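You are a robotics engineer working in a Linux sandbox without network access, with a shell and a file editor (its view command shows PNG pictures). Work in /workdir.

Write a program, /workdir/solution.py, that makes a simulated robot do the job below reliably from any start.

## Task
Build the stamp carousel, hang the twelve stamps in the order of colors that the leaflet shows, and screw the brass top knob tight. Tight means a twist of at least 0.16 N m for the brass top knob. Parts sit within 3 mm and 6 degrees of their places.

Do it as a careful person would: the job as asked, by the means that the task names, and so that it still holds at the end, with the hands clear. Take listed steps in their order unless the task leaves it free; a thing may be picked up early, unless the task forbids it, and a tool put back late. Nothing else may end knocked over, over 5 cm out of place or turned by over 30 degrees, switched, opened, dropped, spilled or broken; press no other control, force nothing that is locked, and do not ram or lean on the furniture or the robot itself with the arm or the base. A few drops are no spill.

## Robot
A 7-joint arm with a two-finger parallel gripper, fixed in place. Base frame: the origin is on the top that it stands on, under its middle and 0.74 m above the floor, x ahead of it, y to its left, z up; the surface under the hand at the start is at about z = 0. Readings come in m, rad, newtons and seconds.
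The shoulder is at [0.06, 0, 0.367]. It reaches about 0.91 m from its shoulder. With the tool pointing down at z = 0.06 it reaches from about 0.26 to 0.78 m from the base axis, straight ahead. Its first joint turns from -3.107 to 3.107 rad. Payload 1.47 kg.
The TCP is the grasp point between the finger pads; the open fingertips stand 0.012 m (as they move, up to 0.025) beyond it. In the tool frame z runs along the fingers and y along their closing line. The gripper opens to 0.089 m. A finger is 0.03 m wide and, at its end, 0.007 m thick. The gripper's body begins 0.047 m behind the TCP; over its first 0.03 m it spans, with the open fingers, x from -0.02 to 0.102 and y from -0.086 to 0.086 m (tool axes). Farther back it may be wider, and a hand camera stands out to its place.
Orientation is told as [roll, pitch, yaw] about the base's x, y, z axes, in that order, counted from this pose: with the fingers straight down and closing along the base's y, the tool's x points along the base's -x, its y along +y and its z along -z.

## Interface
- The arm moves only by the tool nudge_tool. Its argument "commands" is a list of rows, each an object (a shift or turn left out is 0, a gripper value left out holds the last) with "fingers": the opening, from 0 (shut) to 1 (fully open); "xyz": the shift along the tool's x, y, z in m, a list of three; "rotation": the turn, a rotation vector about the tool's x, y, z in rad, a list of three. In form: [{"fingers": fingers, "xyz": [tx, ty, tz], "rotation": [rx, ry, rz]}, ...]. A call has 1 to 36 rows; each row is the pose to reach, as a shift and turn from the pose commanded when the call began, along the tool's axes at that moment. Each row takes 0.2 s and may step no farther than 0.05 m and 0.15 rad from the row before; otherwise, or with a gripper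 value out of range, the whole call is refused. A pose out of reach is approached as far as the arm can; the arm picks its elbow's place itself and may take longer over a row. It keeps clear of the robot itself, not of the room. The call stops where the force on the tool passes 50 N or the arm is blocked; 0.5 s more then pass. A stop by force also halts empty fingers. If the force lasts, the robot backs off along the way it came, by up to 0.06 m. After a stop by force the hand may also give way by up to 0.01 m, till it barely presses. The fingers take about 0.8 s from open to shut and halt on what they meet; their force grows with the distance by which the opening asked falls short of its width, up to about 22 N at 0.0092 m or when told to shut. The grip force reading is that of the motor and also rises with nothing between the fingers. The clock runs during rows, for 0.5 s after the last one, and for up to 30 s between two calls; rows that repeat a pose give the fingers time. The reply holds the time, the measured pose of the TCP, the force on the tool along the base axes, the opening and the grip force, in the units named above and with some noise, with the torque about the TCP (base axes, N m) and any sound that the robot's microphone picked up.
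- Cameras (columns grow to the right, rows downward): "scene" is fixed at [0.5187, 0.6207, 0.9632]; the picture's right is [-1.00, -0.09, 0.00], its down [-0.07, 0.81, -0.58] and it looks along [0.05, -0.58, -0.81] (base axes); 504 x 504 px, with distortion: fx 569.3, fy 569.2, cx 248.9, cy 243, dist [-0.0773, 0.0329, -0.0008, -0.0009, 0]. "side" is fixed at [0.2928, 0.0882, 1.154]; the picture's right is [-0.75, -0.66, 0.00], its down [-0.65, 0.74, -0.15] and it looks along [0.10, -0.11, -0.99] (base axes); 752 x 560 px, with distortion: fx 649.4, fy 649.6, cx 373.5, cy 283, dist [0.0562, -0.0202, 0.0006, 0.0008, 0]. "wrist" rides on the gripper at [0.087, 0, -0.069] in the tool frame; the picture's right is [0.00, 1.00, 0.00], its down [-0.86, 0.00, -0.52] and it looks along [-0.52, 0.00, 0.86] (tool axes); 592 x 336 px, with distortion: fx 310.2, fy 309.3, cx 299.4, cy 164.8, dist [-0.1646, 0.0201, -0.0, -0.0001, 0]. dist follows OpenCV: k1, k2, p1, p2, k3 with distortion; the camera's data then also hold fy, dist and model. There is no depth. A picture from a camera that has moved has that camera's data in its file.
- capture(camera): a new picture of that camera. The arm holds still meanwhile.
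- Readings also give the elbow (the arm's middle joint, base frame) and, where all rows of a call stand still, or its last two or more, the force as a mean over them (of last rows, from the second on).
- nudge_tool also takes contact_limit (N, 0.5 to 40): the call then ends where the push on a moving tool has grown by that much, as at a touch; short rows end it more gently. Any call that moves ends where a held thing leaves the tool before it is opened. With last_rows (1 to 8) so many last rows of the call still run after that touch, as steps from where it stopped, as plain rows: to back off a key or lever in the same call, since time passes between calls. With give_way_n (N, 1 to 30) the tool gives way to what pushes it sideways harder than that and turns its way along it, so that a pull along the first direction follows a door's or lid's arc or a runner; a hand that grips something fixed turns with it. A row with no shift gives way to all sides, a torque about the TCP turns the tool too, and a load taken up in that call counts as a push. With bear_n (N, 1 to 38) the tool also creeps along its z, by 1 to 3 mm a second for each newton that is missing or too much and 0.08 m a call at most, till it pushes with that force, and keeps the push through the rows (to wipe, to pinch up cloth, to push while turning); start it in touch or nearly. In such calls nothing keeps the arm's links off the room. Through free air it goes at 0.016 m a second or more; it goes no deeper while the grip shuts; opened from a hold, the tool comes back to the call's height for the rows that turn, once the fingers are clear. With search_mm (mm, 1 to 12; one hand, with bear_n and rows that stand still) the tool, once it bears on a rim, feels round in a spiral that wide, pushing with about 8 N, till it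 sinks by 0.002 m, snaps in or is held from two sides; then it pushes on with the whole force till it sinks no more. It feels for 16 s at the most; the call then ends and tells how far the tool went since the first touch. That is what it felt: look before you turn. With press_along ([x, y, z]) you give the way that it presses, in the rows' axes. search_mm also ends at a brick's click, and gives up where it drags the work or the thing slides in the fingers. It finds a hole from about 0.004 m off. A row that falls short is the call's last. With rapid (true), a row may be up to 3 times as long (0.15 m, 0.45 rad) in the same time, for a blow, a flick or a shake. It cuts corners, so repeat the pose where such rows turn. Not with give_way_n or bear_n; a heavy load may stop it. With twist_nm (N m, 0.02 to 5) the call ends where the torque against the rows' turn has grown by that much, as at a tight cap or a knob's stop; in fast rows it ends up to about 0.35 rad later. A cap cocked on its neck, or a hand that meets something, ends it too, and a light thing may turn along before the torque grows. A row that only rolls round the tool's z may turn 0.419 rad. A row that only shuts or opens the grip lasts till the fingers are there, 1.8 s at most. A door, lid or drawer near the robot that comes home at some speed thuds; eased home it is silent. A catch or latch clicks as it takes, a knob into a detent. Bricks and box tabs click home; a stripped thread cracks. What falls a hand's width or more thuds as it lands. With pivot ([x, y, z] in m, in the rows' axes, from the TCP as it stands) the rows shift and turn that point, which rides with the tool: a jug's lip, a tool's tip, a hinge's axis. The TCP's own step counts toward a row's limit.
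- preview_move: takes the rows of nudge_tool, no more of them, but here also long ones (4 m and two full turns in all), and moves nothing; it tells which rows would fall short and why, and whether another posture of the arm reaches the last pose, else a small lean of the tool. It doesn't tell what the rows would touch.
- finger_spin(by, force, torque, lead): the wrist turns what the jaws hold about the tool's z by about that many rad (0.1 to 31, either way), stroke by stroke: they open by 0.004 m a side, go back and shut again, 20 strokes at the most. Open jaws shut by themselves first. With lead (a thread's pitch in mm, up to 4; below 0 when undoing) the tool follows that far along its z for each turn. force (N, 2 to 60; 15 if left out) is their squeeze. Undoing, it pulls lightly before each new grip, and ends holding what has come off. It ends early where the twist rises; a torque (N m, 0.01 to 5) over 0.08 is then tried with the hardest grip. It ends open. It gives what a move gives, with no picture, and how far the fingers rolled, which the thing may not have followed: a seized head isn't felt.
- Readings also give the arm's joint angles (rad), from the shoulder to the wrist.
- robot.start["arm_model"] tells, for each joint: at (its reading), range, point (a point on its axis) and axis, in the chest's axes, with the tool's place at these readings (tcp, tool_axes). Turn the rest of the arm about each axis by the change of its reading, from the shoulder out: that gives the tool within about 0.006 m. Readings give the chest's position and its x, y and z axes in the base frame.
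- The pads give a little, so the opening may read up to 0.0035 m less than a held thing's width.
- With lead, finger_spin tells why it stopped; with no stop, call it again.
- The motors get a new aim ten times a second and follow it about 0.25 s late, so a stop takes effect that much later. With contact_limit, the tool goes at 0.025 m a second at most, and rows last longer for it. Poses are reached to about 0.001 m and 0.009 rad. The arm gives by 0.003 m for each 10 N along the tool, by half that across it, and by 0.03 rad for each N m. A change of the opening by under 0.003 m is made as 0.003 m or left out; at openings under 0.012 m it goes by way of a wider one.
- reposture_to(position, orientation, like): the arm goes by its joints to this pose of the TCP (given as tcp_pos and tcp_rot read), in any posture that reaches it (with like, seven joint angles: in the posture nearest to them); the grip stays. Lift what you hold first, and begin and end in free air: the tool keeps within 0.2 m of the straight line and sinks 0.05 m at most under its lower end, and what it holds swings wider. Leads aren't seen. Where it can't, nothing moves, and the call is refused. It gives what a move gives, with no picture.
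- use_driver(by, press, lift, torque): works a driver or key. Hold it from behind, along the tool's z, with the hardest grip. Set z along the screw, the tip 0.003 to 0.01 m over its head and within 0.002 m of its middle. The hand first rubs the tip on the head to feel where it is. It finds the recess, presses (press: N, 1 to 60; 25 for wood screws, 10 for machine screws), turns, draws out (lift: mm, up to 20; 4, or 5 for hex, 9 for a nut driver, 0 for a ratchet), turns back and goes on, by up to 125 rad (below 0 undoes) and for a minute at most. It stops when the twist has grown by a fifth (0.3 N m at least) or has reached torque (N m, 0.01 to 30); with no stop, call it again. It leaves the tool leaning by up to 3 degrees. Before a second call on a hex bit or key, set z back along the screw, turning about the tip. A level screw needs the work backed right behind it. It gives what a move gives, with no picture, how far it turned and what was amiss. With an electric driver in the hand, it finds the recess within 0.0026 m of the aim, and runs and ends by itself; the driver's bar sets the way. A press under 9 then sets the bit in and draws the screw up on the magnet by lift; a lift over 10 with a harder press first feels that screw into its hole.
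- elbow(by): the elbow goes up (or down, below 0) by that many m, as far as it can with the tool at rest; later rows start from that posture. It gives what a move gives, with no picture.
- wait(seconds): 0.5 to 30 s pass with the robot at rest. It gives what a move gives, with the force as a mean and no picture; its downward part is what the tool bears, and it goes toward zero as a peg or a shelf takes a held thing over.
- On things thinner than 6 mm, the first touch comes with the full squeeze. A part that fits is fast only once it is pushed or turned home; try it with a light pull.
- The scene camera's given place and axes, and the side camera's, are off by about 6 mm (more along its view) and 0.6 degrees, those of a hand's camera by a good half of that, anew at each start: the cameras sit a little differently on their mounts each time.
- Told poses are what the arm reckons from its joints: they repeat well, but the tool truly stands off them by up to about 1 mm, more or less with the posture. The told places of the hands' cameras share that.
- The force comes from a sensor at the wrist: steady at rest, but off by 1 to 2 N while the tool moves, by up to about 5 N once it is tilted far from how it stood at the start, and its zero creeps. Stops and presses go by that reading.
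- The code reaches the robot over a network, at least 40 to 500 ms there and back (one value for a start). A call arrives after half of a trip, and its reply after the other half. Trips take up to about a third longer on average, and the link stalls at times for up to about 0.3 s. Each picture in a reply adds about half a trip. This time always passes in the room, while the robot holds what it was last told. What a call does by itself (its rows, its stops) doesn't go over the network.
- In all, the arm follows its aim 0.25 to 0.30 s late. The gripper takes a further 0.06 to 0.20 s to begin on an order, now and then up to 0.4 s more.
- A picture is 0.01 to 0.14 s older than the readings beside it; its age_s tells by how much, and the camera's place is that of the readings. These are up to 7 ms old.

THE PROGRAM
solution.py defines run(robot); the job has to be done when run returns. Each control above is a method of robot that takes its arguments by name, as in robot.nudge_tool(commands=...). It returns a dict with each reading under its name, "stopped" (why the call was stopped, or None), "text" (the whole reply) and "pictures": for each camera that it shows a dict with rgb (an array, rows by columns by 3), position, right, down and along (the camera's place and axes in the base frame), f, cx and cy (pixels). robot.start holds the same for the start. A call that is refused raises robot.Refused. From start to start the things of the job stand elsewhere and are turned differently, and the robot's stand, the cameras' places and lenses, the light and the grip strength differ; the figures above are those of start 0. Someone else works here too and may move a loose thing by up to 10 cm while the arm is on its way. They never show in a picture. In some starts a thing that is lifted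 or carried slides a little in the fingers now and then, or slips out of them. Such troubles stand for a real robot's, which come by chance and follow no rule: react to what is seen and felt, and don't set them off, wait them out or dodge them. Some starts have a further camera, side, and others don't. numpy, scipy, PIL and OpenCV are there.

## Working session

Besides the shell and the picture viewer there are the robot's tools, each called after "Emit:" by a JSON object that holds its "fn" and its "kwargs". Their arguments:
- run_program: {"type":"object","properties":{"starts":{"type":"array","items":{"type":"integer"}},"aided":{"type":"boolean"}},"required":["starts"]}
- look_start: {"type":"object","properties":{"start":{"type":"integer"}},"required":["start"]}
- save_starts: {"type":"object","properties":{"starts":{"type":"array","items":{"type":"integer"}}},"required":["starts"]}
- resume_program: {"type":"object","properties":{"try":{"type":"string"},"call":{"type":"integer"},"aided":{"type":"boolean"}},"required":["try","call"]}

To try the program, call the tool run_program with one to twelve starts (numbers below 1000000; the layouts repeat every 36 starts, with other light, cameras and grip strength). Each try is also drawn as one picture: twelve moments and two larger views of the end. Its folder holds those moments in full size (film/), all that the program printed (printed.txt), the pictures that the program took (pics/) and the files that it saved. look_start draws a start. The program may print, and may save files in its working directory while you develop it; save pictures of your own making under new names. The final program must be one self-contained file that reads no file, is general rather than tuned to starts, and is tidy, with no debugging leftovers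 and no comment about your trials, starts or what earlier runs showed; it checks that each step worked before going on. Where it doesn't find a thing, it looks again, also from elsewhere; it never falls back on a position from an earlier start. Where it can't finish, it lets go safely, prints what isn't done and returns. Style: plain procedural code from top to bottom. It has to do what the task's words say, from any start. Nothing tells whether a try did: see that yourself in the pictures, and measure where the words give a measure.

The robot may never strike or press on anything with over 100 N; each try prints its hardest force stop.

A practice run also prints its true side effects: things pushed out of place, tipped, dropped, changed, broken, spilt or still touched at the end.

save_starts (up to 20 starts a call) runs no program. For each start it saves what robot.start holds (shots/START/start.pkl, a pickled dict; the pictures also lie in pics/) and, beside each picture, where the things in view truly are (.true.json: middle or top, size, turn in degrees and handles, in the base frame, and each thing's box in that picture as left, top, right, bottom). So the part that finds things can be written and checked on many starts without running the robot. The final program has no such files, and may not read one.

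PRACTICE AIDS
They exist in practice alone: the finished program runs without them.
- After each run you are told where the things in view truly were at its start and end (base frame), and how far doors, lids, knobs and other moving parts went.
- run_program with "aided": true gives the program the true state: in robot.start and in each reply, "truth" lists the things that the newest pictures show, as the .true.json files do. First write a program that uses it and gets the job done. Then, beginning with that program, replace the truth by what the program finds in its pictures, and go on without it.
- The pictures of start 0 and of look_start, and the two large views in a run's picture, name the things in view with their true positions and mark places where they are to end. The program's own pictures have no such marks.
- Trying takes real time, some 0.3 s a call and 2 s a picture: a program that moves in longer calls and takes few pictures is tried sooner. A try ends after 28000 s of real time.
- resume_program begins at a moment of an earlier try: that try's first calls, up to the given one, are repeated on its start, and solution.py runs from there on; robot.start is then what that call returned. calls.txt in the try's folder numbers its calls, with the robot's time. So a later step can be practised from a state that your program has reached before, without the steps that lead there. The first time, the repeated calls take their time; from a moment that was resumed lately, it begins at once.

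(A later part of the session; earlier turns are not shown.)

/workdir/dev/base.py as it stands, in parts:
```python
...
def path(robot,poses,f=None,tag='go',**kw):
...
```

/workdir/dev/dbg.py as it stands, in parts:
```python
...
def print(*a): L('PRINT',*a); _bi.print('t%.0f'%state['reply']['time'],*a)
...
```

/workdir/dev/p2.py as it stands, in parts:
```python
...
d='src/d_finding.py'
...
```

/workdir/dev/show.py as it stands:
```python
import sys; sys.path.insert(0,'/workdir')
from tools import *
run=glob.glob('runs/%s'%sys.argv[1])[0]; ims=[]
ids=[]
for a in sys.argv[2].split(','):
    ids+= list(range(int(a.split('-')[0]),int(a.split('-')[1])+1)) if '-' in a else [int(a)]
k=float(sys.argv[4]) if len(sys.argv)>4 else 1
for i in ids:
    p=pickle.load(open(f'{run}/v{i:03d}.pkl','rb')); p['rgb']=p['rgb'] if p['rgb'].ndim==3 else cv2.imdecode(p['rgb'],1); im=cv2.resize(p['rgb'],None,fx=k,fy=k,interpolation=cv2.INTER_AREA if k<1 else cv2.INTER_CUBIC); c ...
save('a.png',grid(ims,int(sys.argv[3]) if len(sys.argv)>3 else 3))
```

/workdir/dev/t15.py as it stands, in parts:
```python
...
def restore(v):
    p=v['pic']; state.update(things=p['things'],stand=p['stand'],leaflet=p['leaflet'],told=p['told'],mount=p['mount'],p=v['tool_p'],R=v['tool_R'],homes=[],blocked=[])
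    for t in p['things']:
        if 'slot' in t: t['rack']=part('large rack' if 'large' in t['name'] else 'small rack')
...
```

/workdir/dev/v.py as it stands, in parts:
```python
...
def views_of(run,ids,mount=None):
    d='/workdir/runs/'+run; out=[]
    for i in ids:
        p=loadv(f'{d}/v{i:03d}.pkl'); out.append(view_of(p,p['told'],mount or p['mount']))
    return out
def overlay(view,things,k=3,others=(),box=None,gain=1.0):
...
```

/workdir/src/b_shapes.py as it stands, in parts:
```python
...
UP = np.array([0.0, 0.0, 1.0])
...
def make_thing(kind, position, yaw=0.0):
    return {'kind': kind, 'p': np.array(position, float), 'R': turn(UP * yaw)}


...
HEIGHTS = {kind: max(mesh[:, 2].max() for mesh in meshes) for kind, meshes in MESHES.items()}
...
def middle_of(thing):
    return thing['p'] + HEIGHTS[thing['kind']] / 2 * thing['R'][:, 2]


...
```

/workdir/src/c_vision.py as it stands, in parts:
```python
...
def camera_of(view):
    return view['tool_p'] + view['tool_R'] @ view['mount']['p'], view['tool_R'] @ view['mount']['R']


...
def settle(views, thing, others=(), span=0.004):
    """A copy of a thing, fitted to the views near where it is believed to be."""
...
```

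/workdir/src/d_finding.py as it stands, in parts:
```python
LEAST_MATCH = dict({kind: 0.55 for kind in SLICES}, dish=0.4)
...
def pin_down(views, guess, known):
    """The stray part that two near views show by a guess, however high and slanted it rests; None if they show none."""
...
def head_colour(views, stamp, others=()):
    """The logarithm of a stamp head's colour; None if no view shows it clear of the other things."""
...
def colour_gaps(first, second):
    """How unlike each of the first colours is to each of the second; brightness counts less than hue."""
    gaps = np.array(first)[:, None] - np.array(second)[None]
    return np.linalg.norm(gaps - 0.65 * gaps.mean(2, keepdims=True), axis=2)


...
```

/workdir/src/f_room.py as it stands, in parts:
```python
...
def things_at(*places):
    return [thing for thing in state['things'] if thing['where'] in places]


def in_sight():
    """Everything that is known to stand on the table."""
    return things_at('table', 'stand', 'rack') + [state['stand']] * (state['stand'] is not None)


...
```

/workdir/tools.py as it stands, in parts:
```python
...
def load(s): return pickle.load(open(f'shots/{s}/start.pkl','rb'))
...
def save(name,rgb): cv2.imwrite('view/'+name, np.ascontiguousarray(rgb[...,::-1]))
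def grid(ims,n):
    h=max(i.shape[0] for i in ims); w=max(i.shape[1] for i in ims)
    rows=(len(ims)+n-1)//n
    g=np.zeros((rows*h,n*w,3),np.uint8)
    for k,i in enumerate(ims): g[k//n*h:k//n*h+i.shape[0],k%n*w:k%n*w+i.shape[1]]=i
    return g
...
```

```bash
cd /workdir && grep -n "PRINT\|hunt\|stray" runs/017_start32/log.txt | cut -c1-900 | sed -n 1,22p
```

```text
50:PRINT DROP long sleeve [ 0.239 -0.097  0.018]
267:PRINT DROP stamp for slot 8 of the large rack [ 0.275 -0.321  0.061]
270:PRINT Trying again: the stamp for slot 8 of the large rack slipped out of the fingers.
276:>>>> hunt stamp for slot 8 of the large rack@[ 0.2755 -0.3215  0.0606]
340:<<<<< restore_posture  part seen: 0.5652 [-0.0002 -0.0001  0.    ] stray 1 seen: stamp@[ 0.2762 -0.322   0.0044] 0.6391 stray 2 seen: stamp@[ 0.2749 -0.3213  0.0041] 0.6275 stray 3 seen: stamp@[ 0.2578 -0.5317  0.0198] 0.4674 stray 4 seen: stamp@[ 0.4617 -0.21    0.0196] 0.5361 stray 5 seen: stamp@[0.6898 0.0312 0.0039] 0.4721 stray 6 seen: stamp@[0.5713 0.1232 0.0048] 0.4689 stray 7 seen: stamp@[0.5551 0.1344 0.0195] 0.4662 stray 8 seen: stamp@[0.5364 0.1404 0.0196] 0.5068
399:PRINT Trying again: the stamp for slot 8 of the large rack can't be found.
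403:>>>> hunt stamp for slot 8 of the large rack@[ 0.2755 -0.3215  0.0606]
425:<<<<< restore_posture  stray 9 seen: stamp@[0.564  0.165  0.0043] 0.5265 stray 10 seen: stamp@[0.6043 0.3305 0.0039] 0.5094 stray 11 seen: stamp@[0.5527 0.1492 0.0195] 0.5038 stray 12 seen: stamp@[0.5146 0.1664 0.004 ] 0.4970 stray 1 seen: stamp@[ 0.275  -0.3214  0.0042] 0.7505 stray 2 seen: stamp@[ 0.2759 -0.3217  0.0043] 0.6429
464:<<<<< restore_posture  stray 3 seen: stamp@[0.5719 0.1234 0.0048] 0.5081 stray 4 seen: stamp@[0.6902 0.0312 0.0039] 0.4826 stray 5 seen: stamp@[0.5555 0.1345 0.0195] 0.4580 stray 6 seen: stamp@[0.5357 0.1408 0.0196] 0.4749
532:<<<<< restore_posture  stray 7 seen: stamp@[ 0.2528 -0.5394  0.0196] 0.4874 stray 8 seen: stamp@[0.7042 0.1004 0.0033] 0.4508 stray 9 seen: stamp@[0.564  0.1647 0.0043] 0.5479 stray 10 seen: stamp@[0.6036 0.3312 0.0038] 0.5473 stray 11 seen: stamp@[0.5525 0.1493 0.0195] 0.4895
537:PRINT Trying again: the stamp for slot 8 of the large rack can't be found.
541:>>>> hunt stamp for slot 8 of the large rack@[ 0.2755 -0.3215  0.0606]
600:<<<<< restore_posture  stray 12 seen: stamp@[0.5149 0.166  0.004 ] 0.4966 stray 1 seen: stamp@[ 0.2747 -0.3211  0.0041] 0.6946 stray 2 seen: stamp@[ 0.2756 -0.3216  0.0042] 0.6602 stray 3 seen: stamp@[ 0.2577 -0.5329  0.0199] 0.4659 stray 4 seen: stamp@[0.5713 0.1239 0.0048] 0.4934 stray 5 seen: stamp@[0.555  0.1349 0.0195] 0.4506 stray 6 seen: stamp@[0.5359 0.1407 0.0196] 0.4532
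653:PRINT Trying again: the stamp for slot 8 of the large rack can't be found.
657:>>>> hunt stamp for slot 8 of the large rack@[ 0.2755 -0.3215  0.0606]
666:<<<< hunt  stray 7 seen: stamp@[0.5643 0.165  0.0043] 0.5496 stray 8 seen: stamp@[0.6048 0.3313 0.0039] 0.5423 stray 9 seen: stamp@[0.5527 0.1495 0.0195] 0.5118 stray 10 seen: stamp@[0.5153 0.1661 0.0039] 0.5132 stray 1 seen: stamp@[ 0.276  -0.3214  0.0043] 0.6843 stamp@[ 0.2751 -0.3211  0.004 ] 0.5791 [0. 0. 1.] colour seen: 0.1403 stamp for slot 8 of the large rack
771:PRINT DROP stamp for slot 3 of the large rack [ 0.276 -0.147  0.043]
774:PRINT Trying again: the stamp for slot 3 of the large rack slipped out of the fingers.
780:>>>> hunt stamp for slot 3 of the large rack@[ 0.2761 -0.1465  0.0427]
789:<<<< hunt  part seen: 0.6586 [-0.0003 -0.0001  0.0001] stray 1 seen: stamp@[ 0.2753 -0.1473  0.0037] 0.7441 stamp@[ 0.2756 -0.1468  0.004 ] 0.6626 [0. 0. 1.] colour seen: 0.0277 stamp for slot 3 of the large rack
909:PRINT DROP stamp for slot 2 of the small rack [ 0.231 -0.19   0.043]
912:PRINT Trying again: the stamp for slot 2 of the small rack slipped out of the fingers.
```

```bash
cd /workdir && sed -n 276,292p runs/017_start32/log.txt | cut -c1-170; python - <<'EOF'
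import glob,re,numpy as np
far={}
for f in glob.glob('runs/01[2-7]_start*/log.txt'):
    s=int(f.split('start')[1].split('/')[0])
    for l in open(f):
        if l.startswith('large rack@'):
            for k in('knob','short sleeve','dish','large rack'):
                m=re.search(k+r'@\[([^\]]*)\]',l)
                if m: p=np.array(m.group(1).split(),float); far.setdefault(k,{})[s]=round(float(np.hypot(p[0]-.06,p[1])),3)
            break
for k,v in far.items(): print(k,sorted(v.items(),key=lambda x:-x[1])[:8])
print(sorted({s%36 for s in far['knob']}))
EOF
```

```text
>>>> hunt stamp for slot 8 of the large rack@[ 0.2755 -0.3215  0.0606]
   [147] nudge6 t420 [0.3115, -0.2579, 0.234] [-0.0, -0.05, -2.08] F [-0.2, -0.5, 0.1] w 0.0888 q [-0.4, -0.3, -0.4, 2.6, -0.2, 0.8, -1.7]
   [148] picture v034 wrist 
   [149] nudge12 t424 [0.3422, -0.3455, 0.2338] [0.0, -0.05, 2.8] F [0.0, -0.6, 0.5] w 0.0888 q [-0.4, 0.1, -0.4, 2.2, 0.0, 0.9, -0.5]
   [150] picture v035 wrist 
   [151] nudge3 t429 [0.2991, -0.3292, 0.1773] [0.0, -0.05, 2.81] F [-0.2, -1.2, 0.4] w 0.0888 q [-0.5, 0.1, -0.5, 2.4, 0.0, 0.7, -0.6]
   [152] picture v036 wrist 
   [153] nudge12 t433 [0.2872, -0.3007, 0.1789] [0.0, -0.05, -2.08] F [-0.1, -0.6, 0.5] w 0.0888 q [-0.5, -0.1, -0.4, 2.6, -0.1, 0.6, -1.9]
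   [154] picture v037 wrist 
   [155] nudge7 t438 [0.2697, -0.2977, 0.1776] [0.0, -0.06, -1.38] F [0.2, -0.5, 0.7] w 0.0888 q [-0.5, -0.1, -0.5, 2.7, -0.2, 0.5, -2.6]
   [156] picture v038 wrist 
   [157] nudge24 t444 [0.2831, -0.3444, 0.1785] [0.0, -0.05, 1.9] F [0.2, -0.6, 0.7] w 0.0888 q [-0.5, 0.1, -0.5, 2.4, 0.1, 0.7, 0.2]
   [158] picture v039 wrist 
   [159] nudge13 t450 [0.4457, -0.1321, 0.2326] [0.0, -0.06, -2.94] F [-0.3, -0.7, 0.5] w 0.0888 q [-0.1, -0.0, -0.2, 2.4, -0.0, 0.9, -0.5]
   [160] picture v040 wrist 
   [161] nudge13 t455 [0.3722, -0.0777, 0.2343] [0.0, -0.05, -1.54] F [-0.4, -0.2, 0.6] w 0.0888 q [0.0, -0.4, -0.2, 2.7, -0.2, 0.8, -1.7]
   [162] picture v041 wrist 
knob [(30, 0.833), (63, 0.822), (59, 0.804), (52, 0.804), (1, 0.803), (12, 0.801), (18, 0.8), (13, 0.797)]
short sleeve [(30, 0.763), (63, 0.754), (59, 0.735), (52, 0.735), (1, 0.735), (18, 0.733), (12, 0.732), (13, 0.73)]
dish [(55, 0.736), (53, 0.721), (33, 0.704), (63, 0.698), (13, 0.693), (58, 0.689), (6, 0.685), (18, 0.683)]
large rack [(55, 0.823), (63, 0.822), (53, 0.819), (33, 0.811), (13, 0.808), (18, 0.803), (52, 0.799), (12, 0.796)]
[0, 1, 2, 3, 4, 5, 6, 7, 8, 9, 10, 11, 12, 13, 14, 15, 16, 17, 18, 19, 21, 22, 23, 24, 25, 26, 27, 28, 29, 30, 31, 32, 33, 35]
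```

```bash
cd /workdir && python dev/show.py 017_start32 34-39 2; cd dev; cat > t36.py <<'EOF'
from t15 import *
def show(t): return None if t is None else '%s ax%s m%.2f s%.2f'%(middle_of(t).round(4),t['R'][:,2].round(2),t['match'],t['shown'])
for ids in ((36,37),(38,39)):
    vs=views_of('017_start32',ids); restore(vs[0]); g=make_thing('stamp',[0.2755,-0.3215,0.004])
    for w in (vs[:1],vs[1:],vs):
        f=settle(w,g,in_sight()); print(ids,len(w),show(f))
    print('PIN',show(pin_down(vs,g,in_sight())))
    TL.save('b%d.png'%ids[0],TL.grid([cv2.resize(overlay(v,[f],6,in_sight(),'auto'),(400,500)) for v in vs],2))
EOF
python t36.py
```

```text
(36, 37) 1 [ 0.2752 -0.3215  0.0316] ax[0. 0. 1.] m0.55 s1.00
(36, 37) 1 [ 0.2751 -0.3216  0.0316] ax[0. 0. 1.] m0.52 s1.00
(36, 37) 2 [ 0.2751 -0.3215  0.0316] ax[0. 0. 1.] m0.53 s1.00
PIN None
(38, 39) 1 [ 0.2752 -0.3209  0.0316] ax[0. 0. 1.] m0.54 s1.00
(38, 39) 1 [ 0.2744 -0.3214  0.0316] ax[0. 0. 1.] m0.58 s1.00
(38, 39) 2 [ 0.2748 -0.3211  0.0316] ax[0. 0. 1.] m0.48 s1.00
PIN None
```

View /workdir/view/a.png

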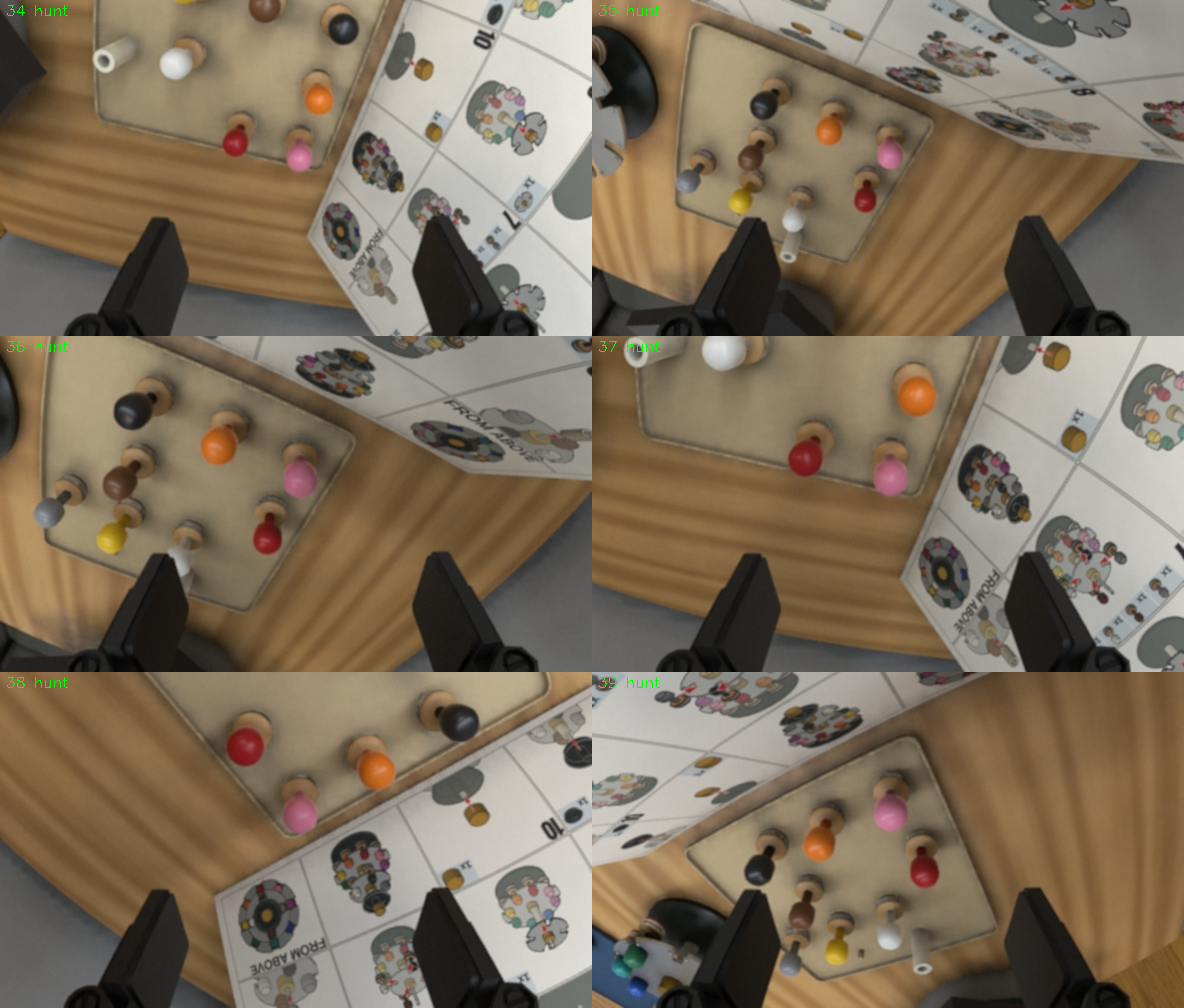

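View /workdir/view/b36.png

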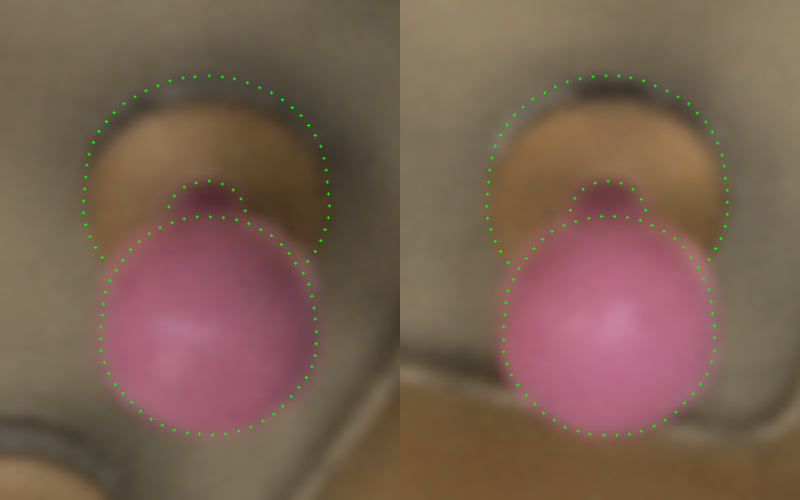

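```bash
cd /workdir/dev && nproc && cat > t37.py <<'EOF'
from t15 import *
import multiprocessing as mp
cv2.setNumThreads(1)
def ray(v):
    o,A=camera_of(v); return o,A[:,2]*np.cos(.1)-A[:,1]*np.sin(.1)
def meet(a,b):
    (o1,d1),(o2,d2)=ray(a),ray(b); t=np.linalg.lstsq(np.c_[d1,-d2],o2-o1,rcond=None)[0]; p,q=o1+t[0]*d1,o2+t[1]*d2; return (p+q)/2,np.linalg.norm(p-q)
def pairs_of(run):
    ids=[int(f[-7:-4]) for f in sorted(glob.glob(f'runs/{run}/v*.pkl')) if pickle.load(open(f,'rb'))['tag']=='hunt']; out=[]; k=0
    while k+1<len(ids):
        vs=views_of(run,ids[k:k+2]); p,gap=meet(*vs)
        if gap<0.006 and -0.008<p[2]<0.06: out.append((ids[k:k+2],p)); k+=2
        else: k+=1
    return out
def work(run):
    out=[]; seen=[]
    for ids,p in pairs_of(run):
        if p[2]<0.006: continue
        if sum(np.linalg.norm(p-q)<0.01 for q in seen)>=2: continue
        seen.append(p)
        vs=views_of(run,ids); restore(vs[0]); lost=things_at('lost')[0]; kind=lost['kind']
        g=make_thing(kind,p-HEIGHTS[kind]/2*UP); f=pin_down(vs,g,in_sight())
        if f is None: out.append('%s %s %s none'%(run,ids,kind)); continue
        T=[t for v in vs for t in v['pic']['truth'] or [] if kind in t['name']]; d=min([np.linalg.norm(np.array(t['centre'])-middle_of(f)) for t in T],default=9)
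        c=head_colour(vs,f,in_sight()) if kind=='stamp' else None
        out.append('%s %s %s %s m%.2f s%.2f az%.2f dbt%.2f true%.3f col%s'%(run,ids,kind,middle_of(f).round(3),f['match'],f['shown'],f['R'][2,2],f['doubt'],d,None if c is None else colour_gaps([c],[lost['colour']]).round(2)))
    return out
if __name__=='__main__':
    for k in LEAST_MATCH: LEAST_MATCH[k]=0.3
    for o in mp.Pool(6).map(work,[os.path.basename(r) for r in sorted(glob.glob('runs/017_*'))],1): print('\n'.join(l[4:] for l in o if 'none' not in l),'\n none:',sum('none' in l for l in o))
EOF
time python t37.py | sed 's/start//' | cut -c1-130
```

```text
2
1 [33, 34] stamp [ 0.23  -0.376  0.032] m0.86 s1.00 az1.00 dbt0.00 true0.001 col[[0.09]]
1 [41, 42] stamp [ 0.129 -0.357  0.032] m0.79 s1.00 az1.00 dbt0.00 true0.001 col[[0.01]]
1 [49, 50] stamp [ 0.068 -0.419  0.032] m0.63 s1.00 az1.00 dbt0.00 true0.001 col[[0.09]] 
 none: 0
28 [33, 34] stamp [ 0.374 -0.213  0.017] m0.73 s0.79 az-0.09 dbt0.00 true0.002 col[[0.12]]
28 [69, 70] stamp [ 0.365 -0.124  0.017] m0.73 s1.00 az-0.09 dbt0.00 true0.104 col[[0.04]]
28 [74, 75] stamp [ 0.365 -0.124  0.017] m0.71 s1.00 az-0.09 dbt0.00 true0.104 col[[0.03]] 
 none: 0
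29 [40, 43] stamp [ 0.296 -0.161  0.017] m0.59 s1.00 az-0.10 dbt0.00 true0.002 col[[0.15]] 
 none: 0
30 [16, 17] long sleeve [ 0.284 -0.481  0.036] m0.46 s1.00 az0.00 dbt0.05 true0.294 colNone
30 [83, 84] short sleeve [ 0.782 -0.249  0.017] m0.95 s1.00 az1.00 dbt0.00 true9.000 colNone 
 none: 0
31 [30, 31] stamp [ 0.503 -0.154  0.021] m0.80 s0.99 az0.07 dbt0.05 true0.002 col[[0.15]]
31 [35, 36] stamp [ 0.503 -0.155  0.021] m0.81 s1.00 az0.07 dbt0.05 true0.002 col[[0.14]]
31 [78, 79] stamp [ 0.436 -0.165  0.032] m0.75 s1.00 az1.00 dbt0.00 true0.002 col[[0.07]] 
 none: 0
32 [36, 37] stamp [ 0.275 -0.322  0.032] m0.53 s1.00 az1.00 dbt0.00 true0.001 col[[0.13]]
32 [38, 39] stamp [ 0.275 -0.321  0.032] m0.49 s1.00 az1.00 dbt0.00 true0.002 col[[0.11]]
32 [48, 49] stamp [ 0.266 -0.52   0.045] m0.32 s1.00 az0.99 dbt0.05 true0.199 col[[0.44]]
32 [52, 53] stamp [ 0.489 -0.222  0.013] m0.32 s1.00 az-0.10 dbt0.00 true0.127 col[[0.37]]
32 [58, 59] stamp [0.53  0.155 0.036] m0.33 s0.92 az1.00 dbt0.05 true0.032 col[[0.34]]
32 [77, 78] stamp [0.56  0.16  0.038] m0.36 s0.93 az1.00 dbt0.05 true0.034 col[[0.4]]
32 [85, 86] stamp [0.521 0.146 0.04 ] m0.40 s0.93 az1.00 dbt0.05 true0.037 col[[0.38]]
32 [103, 104] stamp [0.562 0.152 0.039] m0.31 s0.92 az1.00 dbt0.05 true0.032 col[[0.34]]
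32 [107, 108] stamp [0.555 0.159 0.038] m0.34 s0.93 az1.00 dbt0.05 true0.032 col[[0.39]]
32 [122, 123] stamp [ 0.234 -0.542  0.021] m0.32 s0.98 az-0.04 dbt0.05 true0.225 col[[0.39]]
32 [130, 131] stamp [0.56  0.16  0.038] m0.32 s0.94 az1.00 dbt0.05 true0.034 col[[0.4]]
32 [132, 133] stamp [0.613 0.336 0.033] m0.32 s0.92 az0.99 dbt0.05 true0.208 col[[0.48]]
32 [138, 139] stamp [0.521 0.146 0.04 ] m0.38 s0.94 az1.00 dbt0.05 true0.037 col[[0.39]]
32 [205, 206] stamp [ 0.276 -0.147  0.032] m0.66 s1.00 az1.00 dbt0.00 true0.001 col[[0.03]]
32 [222, 223] stamp [ 0.231 -0.189  0.032] m0.62 s1.00 az1.00 dbt0.00 true0.001 col[[0.]] 
 none: 14
33 [24, 25] stamp [ 0.502 -0.178  0.017] m0.33 s1.00 az-0.10 dbt0.00 true0.029 col[[0.49]]
33 [32, 33] stamp [0.622 0.247 0.035] m0.34 s0.92 az1.00 dbt0.05 true0.030 col[[0.6]]
33 [42, 43] stamp [ 0.505 -0.148  0.023] m0.59 s0.90 az-0.03 dbt0.05 true0.002 col[[0.6]]
33 [50, 51] stamp [0.624 0.254 0.041] m0.36 s0.97 az1.00 dbt0.05 true0.037 col[[0.54]]
33 [52, 53] stamp [0.615 0.238 0.042] m0.32 s0.93 az1.00 dbt0.05 true0.037 col[[0.51]]
33 [54, 55] stamp [0.653 0.251 0.036] m0.36 s0.92 az1.00 dbt0.05 true0.031 col[[0.59]]
33 [72, 73] stamp [0.631 0.244 0.037] m0.34 s1.00 az-0.06 dbt0.05 true0.026 col[[0.56]]
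33 [84, 85] stamp [ 0.499 -0.077  0.016] m0.63 s0.89 az-0.12 dbt0.00 true0.002 col[[0.22]]
33 [101, 102] stamp [0.448 0.052 0.028] m0.68 s0.90 az1.00 dbt0.00 true0.001 col[[0.09]]
33 [110, 111] stamp [ 0.505 -0.149  0.022] m0.72 s1.01 az0.11 dbt0.05 true0.002 col[[0.13]]
33 [118, 119] stamp [0.509 0.145 0.013] m0.87 s1.00 az-0.10 dbt0.00 true0.002 col[[0.09]]
33 [123, 124] stamp [0.509 0.145 0.013] m0.86 s1.00 az-0.10 dbt0.00 true0.002 col[[0.08]]
33 [137, 138] stamp [0.395 0.192 0.013] m0.80 s1.00 az-0.08 dbt0.00 true0.001 col[[0.02]]
33 [156, 157] long sleeve [ 0.248 -0.083  0.031] m0.87 s1.00 az0.96 dbt0.05 true0.001 colNone
33 [170, 171] stamp [ 0.304 -0.12   0.032] m0.59 s1.00 az1.00 dbt0.00 true0.002 col[[0.05]]
33 [191, 192] dish [0.758 0.125 0.014] m0.46 s1.00 az1.00 dbt0.00 true9.000 colNone
33 [200, 201] dish [0.421 0.234 0.025] m0.41 s1.00 az0.99 dbt0.05 true9.000 colNone
33 [205, 206] dish [0.422 0.234 0.02 ] m0.40 s1.00 az0.99 dbt0.05 true9.000 colNone 
 none: 14
35 [24, 25] stamp [ 0.289 -0.104  0.032] m0.81 s0.87 az1.00 dbt0.00 true0.001 col[[0.11]]
35 [49, 50] stamp [0.491 0.238 0.04 ] m0.35 s0.96 az1.00 dbt0.05 true0.035 col[[0.95]]
35 [78, 79] stamp [0.464 0.234 0.041] m0.39 s0.97 az1.00 dbt0.05 true0.035 col[[0.92]]
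35 [82, 83] stamp [0.456 0.214 0.039] m0.32 s0.93 az1.00 dbt0.05 true0.034 col[[0.96]]
35 [84, 85] stamp [0.461 0.236 0.039] m0.37 s0.97 az1.00 dbt0.05 true0.036 col[[0.91]]
35 [95, 96] stamp [0.416 0.207 0.017] m0.32 s0.98 az-0.17 dbt0.05 true0.064 col[[0.37]]
35 [103, 104] stamp [ 0.461 -0.176  0.026] m0.32 s1.00 az-0.16 dbt0.05 true0.135 col[[0.87]]
35 [105, 106] stamp [0.458 0.231 0.039] m0.36 s0.95 az1.00 dbt0.05 true0.036 col[[0.91]]
35 [113, 114] stamp [0.452 0.231 0.044] m0.32 s0.96 az0.99 dbt0.05 true0.042 col[[0.96]]
35 [130, 131] stamp [ 0.299 -0.239  0.052] m0.30 s0.92 az1.00 dbt0.05 true0.025 col[[1.37]]
35 [136, 137] stamp [0.567 0.377 0.044] m0.31 s0.95 az0.99 dbt0.05 true0.185 col[[0.96]]
35 [163, 164] stamp [ 0.479 -0.157  0.013] m0.31 s1.00 az-0.10 dbt0.00 true0.158 col[[0.78]]
35 [171, 172] stamp [0.456 0.229 0.038] m0.35 s0.93 az1.00 dbt0.05 true0.035 col[[0.95]]
35 [184, 185] stamp [0.131 0.071 0.017] m0.42 s1.00 az-0.10 dbt0.00 true0.004 col[[0.53]]
35 [229, 230] stamp [0.128 0.07  0.013] m0.40 s1.00 az-0.10 dbt0.00 true0.002 col[[0.59]]
35 [237, 238] stamp [0.129 0.069 0.013] m0.36 s1.00 az-0.09 dbt0.00 true0.001 col[[0.5]]
35 [263, 264] stamp [ 0.249 -0.542  0.028] m0.48 s1.01 az-0.26 dbt0.05 true0.256 col[[0.72]]
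35 [276, 277] stamp [0.455 0.217 0.038] m0.33 s0.93 az1.00 dbt0.05 true0.034 col[[0.96]]
35 [278, 279] stamp [ 0.459 -0.168  0.037] m0.30 s1.00 az-0.18 dbt0.05 true0.135 col[[0.89]]
35 [290, 291] stamp [0.129 0.07  0.013] m0.44 s1.00 az-0.09 dbt0.00 true0.001 col[[0.51]] 
 none: 32
45 [15, 16] long sleeve [ 0.201 -0.061  0.029] m0.86 s1.00 az1.00 dbt0.00 true0.001 colNone
45 [44, 45] stamp [ 0.239 -0.214  0.017] m0.80 s1.00 az-0.09 dbt0.00 true0.002 col[[0.2]]
45 [63, 64] stamp [ 0.392 -0.056  0.013] m0.54 s0.51 az-0.10 dbt0.00 true0.003 colNone
45 [69, 70] stamp [ 0.393 -0.057  0.013] m0.55 s0.43 az-0.10 dbt0.00 true0.002 colNone
45 [73, 74] stamp [ 0.244 -0.452  0.018] m0.49 s1.00 az-0.27 dbt0.05 true0.267 col[[0.51]]
45 [79, 80] stamp [0.524 0.246 0.043] m0.32 s0.97 az1.00 dbt0.05 true0.038 col[[0.72]]
45 [85, 86] stamp [0.493 0.241 0.041] m0.39 s0.96 az1.00 dbt0.05 true0.037 col[[0.71]]
45 [89, 90] stamp [0.488 0.24  0.042] m0.34 s0.97 az1.00 dbt0.05 true0.040 col[[0.71]]
45 [97, 98] stamp [ 0.262 -0.56   0.017] m0.36 s1.01 az-0.10 dbt0.00 true0.367 col[[0.48]]
45 [103, 104] stamp [0.607 0.417 0.034] m0.35 s0.93 az1.00 dbt0.05 true0.216 col[[0.57]]
45 [129, 130] stamp [ 0.253 -0.463  0.017] m0.42 s1.00 az-0.09 dbt0.00 true0.275 col[[0.44]]
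45 [141, 142] stamp [0.493 0.241 0.04 ] m0.38 s0.95 az1.00 dbt0.05 true0.037 col[[0.69]]
45 [145, 146] stamp [0.492 0.237 0.035] m0.34 s0.89 az1.00 dbt0.05 true0.032 col[[0.7]]
45 [154, 155] stamp [ 0.281 -0.616  0.013] m0.31 s1.00 az-0.08 dbt0.05 true0.420 col[[0.49]]
45 [202, 203] stamp [ 0.198 -0.156  0.032] m0.70 s1.00 az1.00 dbt0.00 true0.002 col[[0.05]]
45 [216, 217] dish [0.635 0.119 0.018] m0.67 s1.00 az1.00 dbt0.00 true9.000 colNone 
 none: 7
50 [46, 48] stamp [ 0.36  -0.019  0.017] m0.65 s0.87 az-0.11 dbt0.00 true0.001 col[[0.17]]
50 [50, 51] stamp [ 0.51  -0.122  0.017] m0.33 s1.00 az-0.10 dbt0.00 true0.148 col[[0.51]]
50 [66, 67] small rack [0.54  0.31  0.014] m0.93 s1.00 az1.00 dbt0.00 true9.000 colNone
50 [85, 86] stamp [ 0.282 -0.163  0.018] m0.82 s1.00 az-0.08 dbt0.00 true0.001 col[[0.01]] 
 none: 0
55 [19, 20] large rack [ 0.78  -0.393  0.014] m0.85 s1.00 az1.00 dbt0.00 true9.000 colNone
55 [44, 45] stamp [ 0.3   -0.439  0.016] m0.65 s1.00 az-0.12 dbt0.00 true0.001 col[[0.03]]
55 [67, 68] stamp [ 0.127 -0.297  0.032] m0.67 s1.00 az1.00 dbt0.00 true0.002 col[[0.04]]
55 [69, 70] stamp [ 0.126 -0.297  0.032] m0.60 s1.00 az1.00 dbt0.00 true0.002 col[[0.01]] 
 none: 0
62 [57, 58] stamp [ 0.257 -0.06   0.032] m0.79 s1.00 az1.00 dbt0.00 true0.002 col[[0.11]]
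62 [74, 75] short sleeve [0.415 0.158 0.013] m0.92 s1.00 az1.00 dbt0.00 true9.000 colNone
62 [76, 77] short sleeve [0.415 0.158 0.013] m0.88 s1.00 az1.00 dbt0.00 true9.000 colNone 
 none: 1
real	2m20.099s
user	3m58.105s
sys	0m3.960s
```

```bash
cd /workdir && cat > dev/seg.py <<'EOF'
import sys,re
run,a,b=sys.argv[1],int(sys.argv[2]),int(sys.argv[3]); on=False; W=int(sys.argv[4]) if len(sys.argv)>4 else 170
for l in open(f'/workdir/runs/{run}/log.txt'):
    m=re.search(r'picture v(\d+)',l)
    if m and int(m.group(1))==a: on=True
    if on:
        l=re.sub(r' +',' ',l.rstrip()).replace('stamp for slot ','st').replace(' of the large rack','L').replace(' of the small rack','S')
        l=re.sub(r' q \[[^\]]*\]','',l)
        if not (m and 'true-held' not in l): print(l[:W])
        else: print('   v'+m.group(1))
    if m and int(m.group(1))==b: break
EOF
python dev/seg.py 017_start28 70 78 260; echo; python dev/seg.py 017_start31 31 39 260
```

```text
   v070
<<<< hunt part seen: 0.7935 [ 0.0003 -0.0002 -0.0001] stray 1 seen: stamp@[ 0.3421 -0.1073 0.0194] 0.7794 stamp@[ 0.3421 -0.1078 0.0195] 0.7212 [ 0.815 -0.5725 -0.0891] colour seen: 0.0353 st4S
>>>> plan_grasp st4S@[ 0.3421 -0.1078 0.0195]
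<<<< plan_grasp {'cost': 15.37, 'yaw': -0.812, 'lean': -0.45, 'opening': 0.035, 'room': 0.028}
 [316] nudge9 t694 [0.4046, -0.1611, 0.1027] [0.0, 0.45, -0.82] F [0.4, 0.3, -0.9] w 0.0352
   v071
>>>> hunt st4S@[ 0.3421 -0.1078 0.0195]
 [318] nudge9 t697 [0.3579, -0.0516, 0.2331] [-0.0, -0.06, -1.49] F [0.2, -0.2, -1.1] w 0.0884
   v072
 [320] nudge12 t700 [0.4349, -0.104, 0.2343] [-0.0, -0.06, -2.88] F [0.2, -0.1, -0.7] w 0.0884
   v073
 [322] nudge3 t704 [0.3882, -0.1166, 0.1632] [0.0, -0.05, -2.89] F [0.1, -0.2, -0.8] w 0.0884
   v074
 [324] nudge12 t708 [0.3617, -0.0988, 0.1633] [-0.0, -0.06, -1.49] F [0.3, 0.0, -1.0] w 0.0884
   v075
<<<< hunt part seen: 0.5006 [ 0.0002 -0.0004 -0. ] stray 1 seen: stamp@[ 0.3418 -0.1082 0.0197] 0.7735 stamp@[ 0.3423 -0.1079 0.0194] 0.7123 [ 0.8141 -0.5739 -0.0889] colour seen: 0.0342 st4S
>>>> plan_grasp st4S@[ 0.3423 -0.1079 0.0194]
<<<< plan_grasp {'cost': 15.369, 'yaw': -0.814, 'lean': -0.45, 'opening': 0.035, 'room': 0.027}
 [326] nudge9 t712 [0.4049, -0.1612, 0.103] [0.0, 0.45, -0.8] F [0.7, -0.3, -0.5] w 0.0352
   v076
 [328] nudge17 t716 [0.3817, -0.1372, 0.034] [-0.0, 0.44, -0.82] F [1.0, 0.1, -0.2] w 0.0352
 [329] nudge1 t718 [0.3819, -0.1369, 0.034] [-0.0, 0.44, -0.82] F [0.6, -0.3, -0.4] w 0.0252
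>>>> lift
 [330] nudge6 t719 [0.3819, -0.1368, 0.0994] [-0.0, 0.45, -0.82] F [0.5, 0.1, -1.4] w 0.0248
<<<< lift part seen: 0.4693 [ 0.001 -0.0006 0.0003]
<<< pick True
>>> put_down
 [331] nudge25 t726 [0.5435, 0.2509, 0.0649] [0.01, 0.46, -2.61] F [0.3, -0.1, -1.8] w 0.0248
 [332] nudge12 t729 [0.5424, 0.2521, 0.0338] [-0.0, 0.46, -2.62] F [0.0, 0.6, -1.0] w 0.0248 stopped in row 11: touch
>>>> release table
 [333] nudge1 t730 [0.5423, 0.2521, 0.0337] [-0.0, 0.46, -2.62] F [-0.1, 0.1, -1.7] w 0.0343
 [334] nudge6 t732 [0.5195, 0.2392, 0.088] [-0.0, 0.46, -2.62] F [0.5, -0.1, -1.6] w 0.0343
>>> pick st4S@[0.5842 0.2765 0.0204]
>>>> plan_grasp st4S@[0.5842 0.2765 0.0204]
<<<< plan_grasp {'cost': 7.688, 'yaw': -2.609, 'lean': -0.85, 'opening': 0.035, 'room': 0.024}
 [335] nudge6 t734 [0.488, 0.2193, 0.083] [-0.0, 0.85, -2.61] F [0.1, 0.9, -1.7] w 0.0343
   v077
 [337] nudge17 t738 [0.538, 0.2509, 0.0344] [0.0, 0.85, -2.61] F [0.2, 0.4, -1.5] w 0.0343
 [338] nudge1 t739 [0.5378, 0.251, 0.0344] [0.0, 0.85, -2.61] F [0.2, 0.3, -1.4] w 0.0245
>>>> lift
 [339] nudge6 t741 [0.5376, 0.2505, 0.0997] [0.0, 0.85, -2.61] F [0.4, 0.4, -1.8] w 0.0245
<<<< lift part seen: 0.8607 [ 0.0009 -0.0091 0.0009]
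<<< pick True
>>> put_down
 [340] nudge20 t746 [0.5342, 0.2537, 0.0863] [0.0, -0.81, -1.15] F [-1.0, 0.1, -1.3] w 0.0245
 [341] nudge12 t749 [0.5342, 0.2529, 0.0574] [-0.0, -0.81, -1.14] F [-1.1, -0.5, -0.7] w 0.024 stopped in row 10: touch
>>>> release table
 [342] nudge1 t750 [0.5342, 0.253, 0.0574] [-0.0, -0.81, -1.14] F [-0.8, -0.1, -1.1] w 0.034
 [343] nudge8 t752 [0.5157, 0.2937, 0.0991] [-0.0, -0.8, -1.14] F [-1.1, -0.4, -0.8] w 0.034
>>> pick st4S@[0.5417 0.2362 0.0041]
>>>> plan_grasp st4S@[0.5417 0.2362 0.0041]
<<<< plan_grasp {'cost': 0.016, 'yaw': -1.194, 'lean': 0.2, 'opening': 0.04, 'room': 0.074}
 [344] nudge2 t753 [0.516, 0.293, 0.1328] [-0.0, -0.8, -1.14] F [-0.6, 0.5, -1.1] w 0.034
>>>> restore_posture
 [345] repos0 t755 [0.5168, 0.2933, 0.133] [-0.0, -0.8, -1.14] F [-0.7, -0.1, -0.6] w 0.034
 [346] nudge6 t757 [0.535, 0.2522, 0.1437] [0.0, -0.2, -1.19] F [0.3, -0.2, -1.0] w 0.0399
   v078

   v031
<<<< hunt part seen: 0.7423 [-0.0001 -0. 0. ] stray 1 seen: stamp@[ 0.4872 -0.131 0.0203] 0.7539 stamp@[ 0.4869 -0.1321 0.0193] 0.8041 [ 0.59 -0.8041 0.0732] colour seen: 0.1448 st6L
>>>> plan_grasp st6L@[ 0.4869 -0.1321 0.0193]
<<<< plan_grasp {'cost': 17.246, 'yaw': -0.738, 'lean': 0.65, 'opening': 0.035, 'room': 0.005}
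 [122] nudge9 t289 [0.4747, -0.1328, 0.1014] [0.0, -0.65, -0.74] F [1.1, 0.6, 0.3] w 0.0353
   v032
>>>> hunt st6L@[ 0.4869 -0.1321 0.0193]
 [124] nudge9 t292 [0.4938, -0.0809, 0.2329] [-0.0, -0.06, -1.44] F [0.4, 0.3, -0.1] w 0.0888
   v033
 [126] nudge12 t295 [0.574, -0.133, 0.2339] [0.01, -0.05, -2.83] F [0.3, 0.2, 0.0] w 0.0888
   v034
 [128] nudge3 t299 [0.5284, -0.1488, 0.1651] [-0.01, -0.05, -2.84] F [0.4, 0.3, 0.2] w 0.0888
   v035
 [130] nudge12 t302 [0.5008, -0.1307, 0.1653] [-0.0, -0.06, -1.44] F [0.5, 0.1, -0.1] w 0.0888
   v036
<<<< hunt part seen: 0.8482 [-0.0005 -0.0004 0.0006] stray 1 seen: stamp@[ 0.4876 -0.1334 0.02 ] 0.7294 stamp@[ 0.487 -0.1324 0.0189] 0.7991 [ 0.5888 -0.8052 0.0712] colour seen: 0.1401 st6L
>>>> plan_grasp st6L@[ 0.487 -0.1324 0.0189]
<<<< plan_grasp {'cost': 17.25, 'yaw': -0.739, 'lean': 0.65, 'opening': 0.035, 'room': 0.005}
 [132] nudge9 t308 [0.4752, -0.1325, 0.1005] [0.01, -0.65, -0.74] F [1.2, 0.8, 0.2] w 0.0357
   v037
 [134] nudge16 t312 [0.5072, -0.1641, 0.0436] [-0.0, -0.65, -0.74] F [1.2, 0.7, 0.3] w 0.0357 stopped in row 16: touch
 [135] nudge1 t313 [0.5068, -0.163, 0.0438] [-0.0, -0.65, -0.74] F [0.4, 1.6, 1.0] w 0.0244
>>>> lift
 [136] nudge6 t315 [0.5064, -0.1631, 0.1084] [-0.0, -0.65, -0.74] F [1.3, 0.5, 0.0] w 0.0244
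<<<< lift part seen: 0.8648 [-0.0004 -0.0002 0.0005]
<<< pick True
>>> put_down
 [137] nudge2 t317 [0.5061, -0.1633, 0.1448] [-0.0, -0.65, -0.74] F [1.2, 0.5, 0.0] w 0.0244
>>>> restore_posture
 [138] repos0 t318 [0.5066, -0.1632, 0.1446] [-0.0, -0.65, -0.74] F [1.2, 0.6, 0.1] w 0.0244
 [139] nudge19 t322 [0.3936, 0.1782, 0.0644] [-0.0, -0.48, -1.68] F [0.7, 0.0, 0.6] w 0.0244
 [140] nudge12 t324 [0.3934, 0.1769, 0.0375] [-0.0, -0.48, -1.68] F [1.0, 0.4, 0.7] w 0.0244 stopped in row 10: touch
>>>> release table
 [141] nudge1 t326 [0.3934, 0.177, 0.0375] [-0.0, -0.48, -1.68] F [0.9, 0.3, 0.9] w 0.034
 [142] nudge6 t327 [0.3971, 0.2043, 0.0908] [0.0, -0.48, -1.7] F [1.0, 0.2, 0.6] w 0.034
>>> pick st6L@[0.3977 0.2157 0.0164]
>>>> plan_grasp st6L@[0.3977 0.2157 0.0164]
<<<< plan_grasp {'cost': 7.405, 'yaw': -1.689, 'lean': -0.85, 'opening': 0.035, 'room': 0.02}
 [143] nudge13 t330 [0.3857, 0.1054, 0.0798] [-0.0, 0.85, -1.69] F [0.8, -1.1, -1.0] w 0.034
   v038
 [145] nudge17 t335 [0.3879, 0.1617, 0.0292] [-0.01, 0.85, -1.7] F [0.0, -1.2, -0.6] w 0.034
 [146] nudge1 t336 [0.3882, 0.1613, 0.0291] [0.0, 0.85, -1.69] F [0.1, -1.1, -0.6] w 0.0235
>>>> lift
 [147] nudge6 t338 [0.3877, 0.161, 0.0944] [0.0, 0.85, -1.69] F [-0.1, -1.2, -1.0] w 0.0235
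<<<< lift part seen: 0.7760 [ 0.0005 -0.0005 0.0008]
<<< pick True
>>> put_down
 [148] nudge18 t342 [0.4375, 0.2465, 0.0847] [0.01, -0.82, -1.07] F [1.5, 0.7, 0.8] w 0.0235
 [149] nudge12 t345 [0.4367, 0.2453, 0.0558] [0.0, -0.82, -1.06] F [1.5, 0.3, 0.7] w 0.0235 stopped in row 10: touch
>>>> release table
 [150] nudge1 t346 [0.4368, 0.2452, 0.0558] [0.0, -0.82, -1.06] F [1.4, 0.4, 0.9] w 0.0344
 [151] nudge6 t348 [0.415, 0.2838, 0.0963] [0.0, -0.82, -1.06] F [1.2, 0.0, 0.6] w 0.0344
>>> pick st6L@[0.4456 0.2294 0. ]
>>>> plan_grasp st6L@[0.4456 0.2294 0. ]
<<<< plan_grasp {'cost': 0.017, 'yaw': -1.113, 'lean': 0.2, 'opening': 0.04, 'room': 0.069}
 [152] nudge7 t350 [0.4383, 0.2453, 0.1395] [-0.0, -0.2, -1.12] F [0.6, 0.6, 0.1] w 0.0403
   v039
```

```bash
cd /workdir && grep -n "PRINT" runs/017_start33/log.txt | cut -c1-100 | tail -6; python dev/seg.py 017_start33 183 215 230 | grep -v "nudge.*w 0.088" | head -70; python dev/show.py 017_start33 184-192,200,201,205 3 0.75
```

```text
985:PRINT Trying again: the stamp for slot 2 of the small rack slipped out of the fingers.
1219:PRINT Trying again: the dish didn't go down to its seat.
1233:PRINT Trying again: the dish slipped out of the fingers.
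1340:PRINT Trying again: the dish can't be found.
1422:PRINT Trying again: the dish can't be found.
1516:PRINT Done.
   v183
<< see_rack small rack seen: 0.6423 [-0.0001 -0.001 0. ] 0.7053 0.0128 small rack colours seen: 4 0.9969 -0.1069 large rack seen: 0.6733 [-0.0004 0.0001 0. ] 0.6744 -0.0161 large rack colours seen: 8 0.9895 -0.6034
< inspect_slot head seen: 0.9439 [ 0.0004 -0.0004 0. ] 0.7249 -0.0012
> is_on_its_seat short sleeve@[0.6958 0.3469 0.004 ]
< is_on_its_seat False
> thread short sleeve@[0.6958 0.3469 0.004 ]
>> fetch short sleeve@[0.6958 0.3469 0.004 ]
>>> pick short sleeve@[0.6958 0.3469 0.004 ]
>>>> plan_grasp short sleeve@[0.6958 0.3469 0.004 ]
<<<< plan_grasp {'cost': 0.39, 'yaw': 0.2, 'lean': 0.1, 'opening': 0.038, 'room': 0.025}
 [657] nudge16 t1489 [0.6885, 0.3453, 0.1142] [0.01, -0.1, 0.19] F [0.1, -0.6, 0.8] w 0.0376
   v184
 [659] nudge17 t1493 [0.6948, 0.3461, 0.0377] [-0.0, -0.1, 0.2] F [-0.2, -0.2, 0.3] w 0.0376
 [660] nudge1 t1495 [0.6948, 0.3461, 0.0377] [-0.0, -0.1, 0.2] F [0.0, 0.0, 0.2] w 0.0196
>>>> lift
 [661] nudge6 t1497 [0.6951, 0.3463, 0.1035] [-0.0, -0.1, 0.2] F [0.1, -0.3, 0.1] w 0.0196
<<<< lift part seen: 0.9789 [ 0.0004 0.0008 -0. ]
<<< pick True
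 [662] nudge14 t1501 [0.5054, 0.1418, 0.2415] [0.0, -0.56, -1.34] F [0.5, 0.1, 0.1] w 0.0196
   v185
>> has_stayed
<< has_stayed stand seen: 0.5767 [-0.0001 -0.001 0. ]
 [664] nudge8 t1504 [0.5333, 0.0287, 0.2816] [0.0, -0.1, -0.95] F [-0.1, 0.0, 0.2] w 0.0196
 [665] nudge1 t1505 [0.5337, 0.0281, 0.2733] [0.0, -0.1, -0.94] F [0.2, 0.1, -0.1] w 0.0196
>> lower_to_seat 0.1620
 [666] nudge18 t1506 [0.5334, 0.0273, 0.2594] [0.0, -0.1, -0.94] F [-1.6, -1.2, 1.4] w 0.0196 stopped in row 5: touch
 [667] nudge25 t1512 [0.533, 0.0271, 0.2492] [0.0, -0.1, -0.94] F [-3.0, -1.8, 1.0] w 0.0196
 [668] wait0 t1513 [0.533, 0.027, 0.2491] [0.0, -0.1, -0.94] F [-2.9, -1.7, 0.8] w 0.0196
 [669] nudge1 t1514 [0.5328, 0.027, 0.2484] [0.0, -0.1, -0.94] F [-0.3, -1.7, 0.0] w 0.0196
 [670] nudge13 t1518 [0.5327, 0.0271, 0.1948] [0.01, -0.1, -0.94] F [-0.2, 0.0, 0.8] w 0.0196 stopped in row 13: touch
<< lower_to_seat True
< thread seat seen: -0.0009 [-0.0005 -0.0008 0.1611]
> release lost
 [671] nudge1 t1519 [0.5327, 0.0271, 0.1948] [0.01, -0.1, -0.94] F [0.0, -0.1, 0.2] w 0.0307
 [672] nudge8 t1521 [0.529, 0.0321, 0.2541] [0.01, -0.1, -0.94] F [0.0, -0.1, 0.3] w 0.0307
> is_on_its_seat short sleeve@[0.5335 0.0263 0.1611]
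   v186
   v187
>> measure_rod
<< measure_rod on seat seen: 0.6689 [0. 0.0007 0. ] rod seen: 0.6984 0.6885 [-0.0004 0.0001 0. ] [0.5337 0.0272 0. ]
< is_on_its_seat True
> is_on_its_seat dish@[0.7527 0.1278 0.004 ]
< is_on_its_seat False
> thread dish@[0.7527 0.1278 0.004 ]
>> fetch dish@[0.7527 0.1278 0.004 ]
>>> pick dish@[0.7527 0.1278 0.004 ]
>>>> plan_grasp dish@[0.7527 0.1278 0.004 ]
<<<< plan_grasp {'cost': 0.015, 'yaw': -1.468, 'lean': 0.0, 'opening': 0.034, 'room': 0.034}
 [677] nudge10 t1530 [0.7525, 0.1279, 0.1143] [0.0, 0.0, -1.47] F [0.0, 0.0, 0.8] w 0.0336
   v188
>>>> hunt dish@[0.7527 0.1278 0.004 ]
   v189
   v190
   v191
   v192
<<<< hunt part seen: 0.3735 [0.0038 0.0031 0. ] stray 1 seen: dish@[0.7588 0.1283 0.0028] 0.6468 dish@[0.7581 0.1252 0. ] 0.4632 [0. 0. 1.]
>>>> plan_grasp dish@[0.7581 0.1252 0. ]
<<<< plan_grasp {'cost': 0.175, 'yaw': -1.173, 'lean': 0.05, 'opening': 0.034, 'room': 0.031}
 [687] nudge6 t1545 [0.7563, 0.1306, 0.1119] [0.0, -0.06, -1.17] F [0.3, 0.0, 0.3] w 0.0336
   v193
 [689] nudge17 t1549 [0.7575, 0.1254, 0.0342] [-0.0, -0.05, -1.17] F [0.4, 0.0, 0.5] w 0.0336
 [690] nudge1 t1550 [0.7579, 0.1253, 0.0358] [-0.0, -0.05, -1.17] F [0.0, 0.1, 0.7] w 0.018
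>>>> lift
 [691] nudge6 t1552 [0.7574, 0.1258, 0.0998] [-0.0, -0.05, -1.17] F [0.0, 0.0, -0.4] w 0.018
<<<< lift part seen: 0.4895 [ 0.0031 -0.0002 -0.0002]
<<< pick True
 [692] nudge11 t1556 [0.5063, 0.1418, 0.2423] [0.0, -0.55, -1.35] F [0.2, 0.0, -0.3] w 0.018
   v194
>> has_stayed
<< has_stayed stand seen: 0.5260 [ 0.0002 -0.0007 0. ]
```

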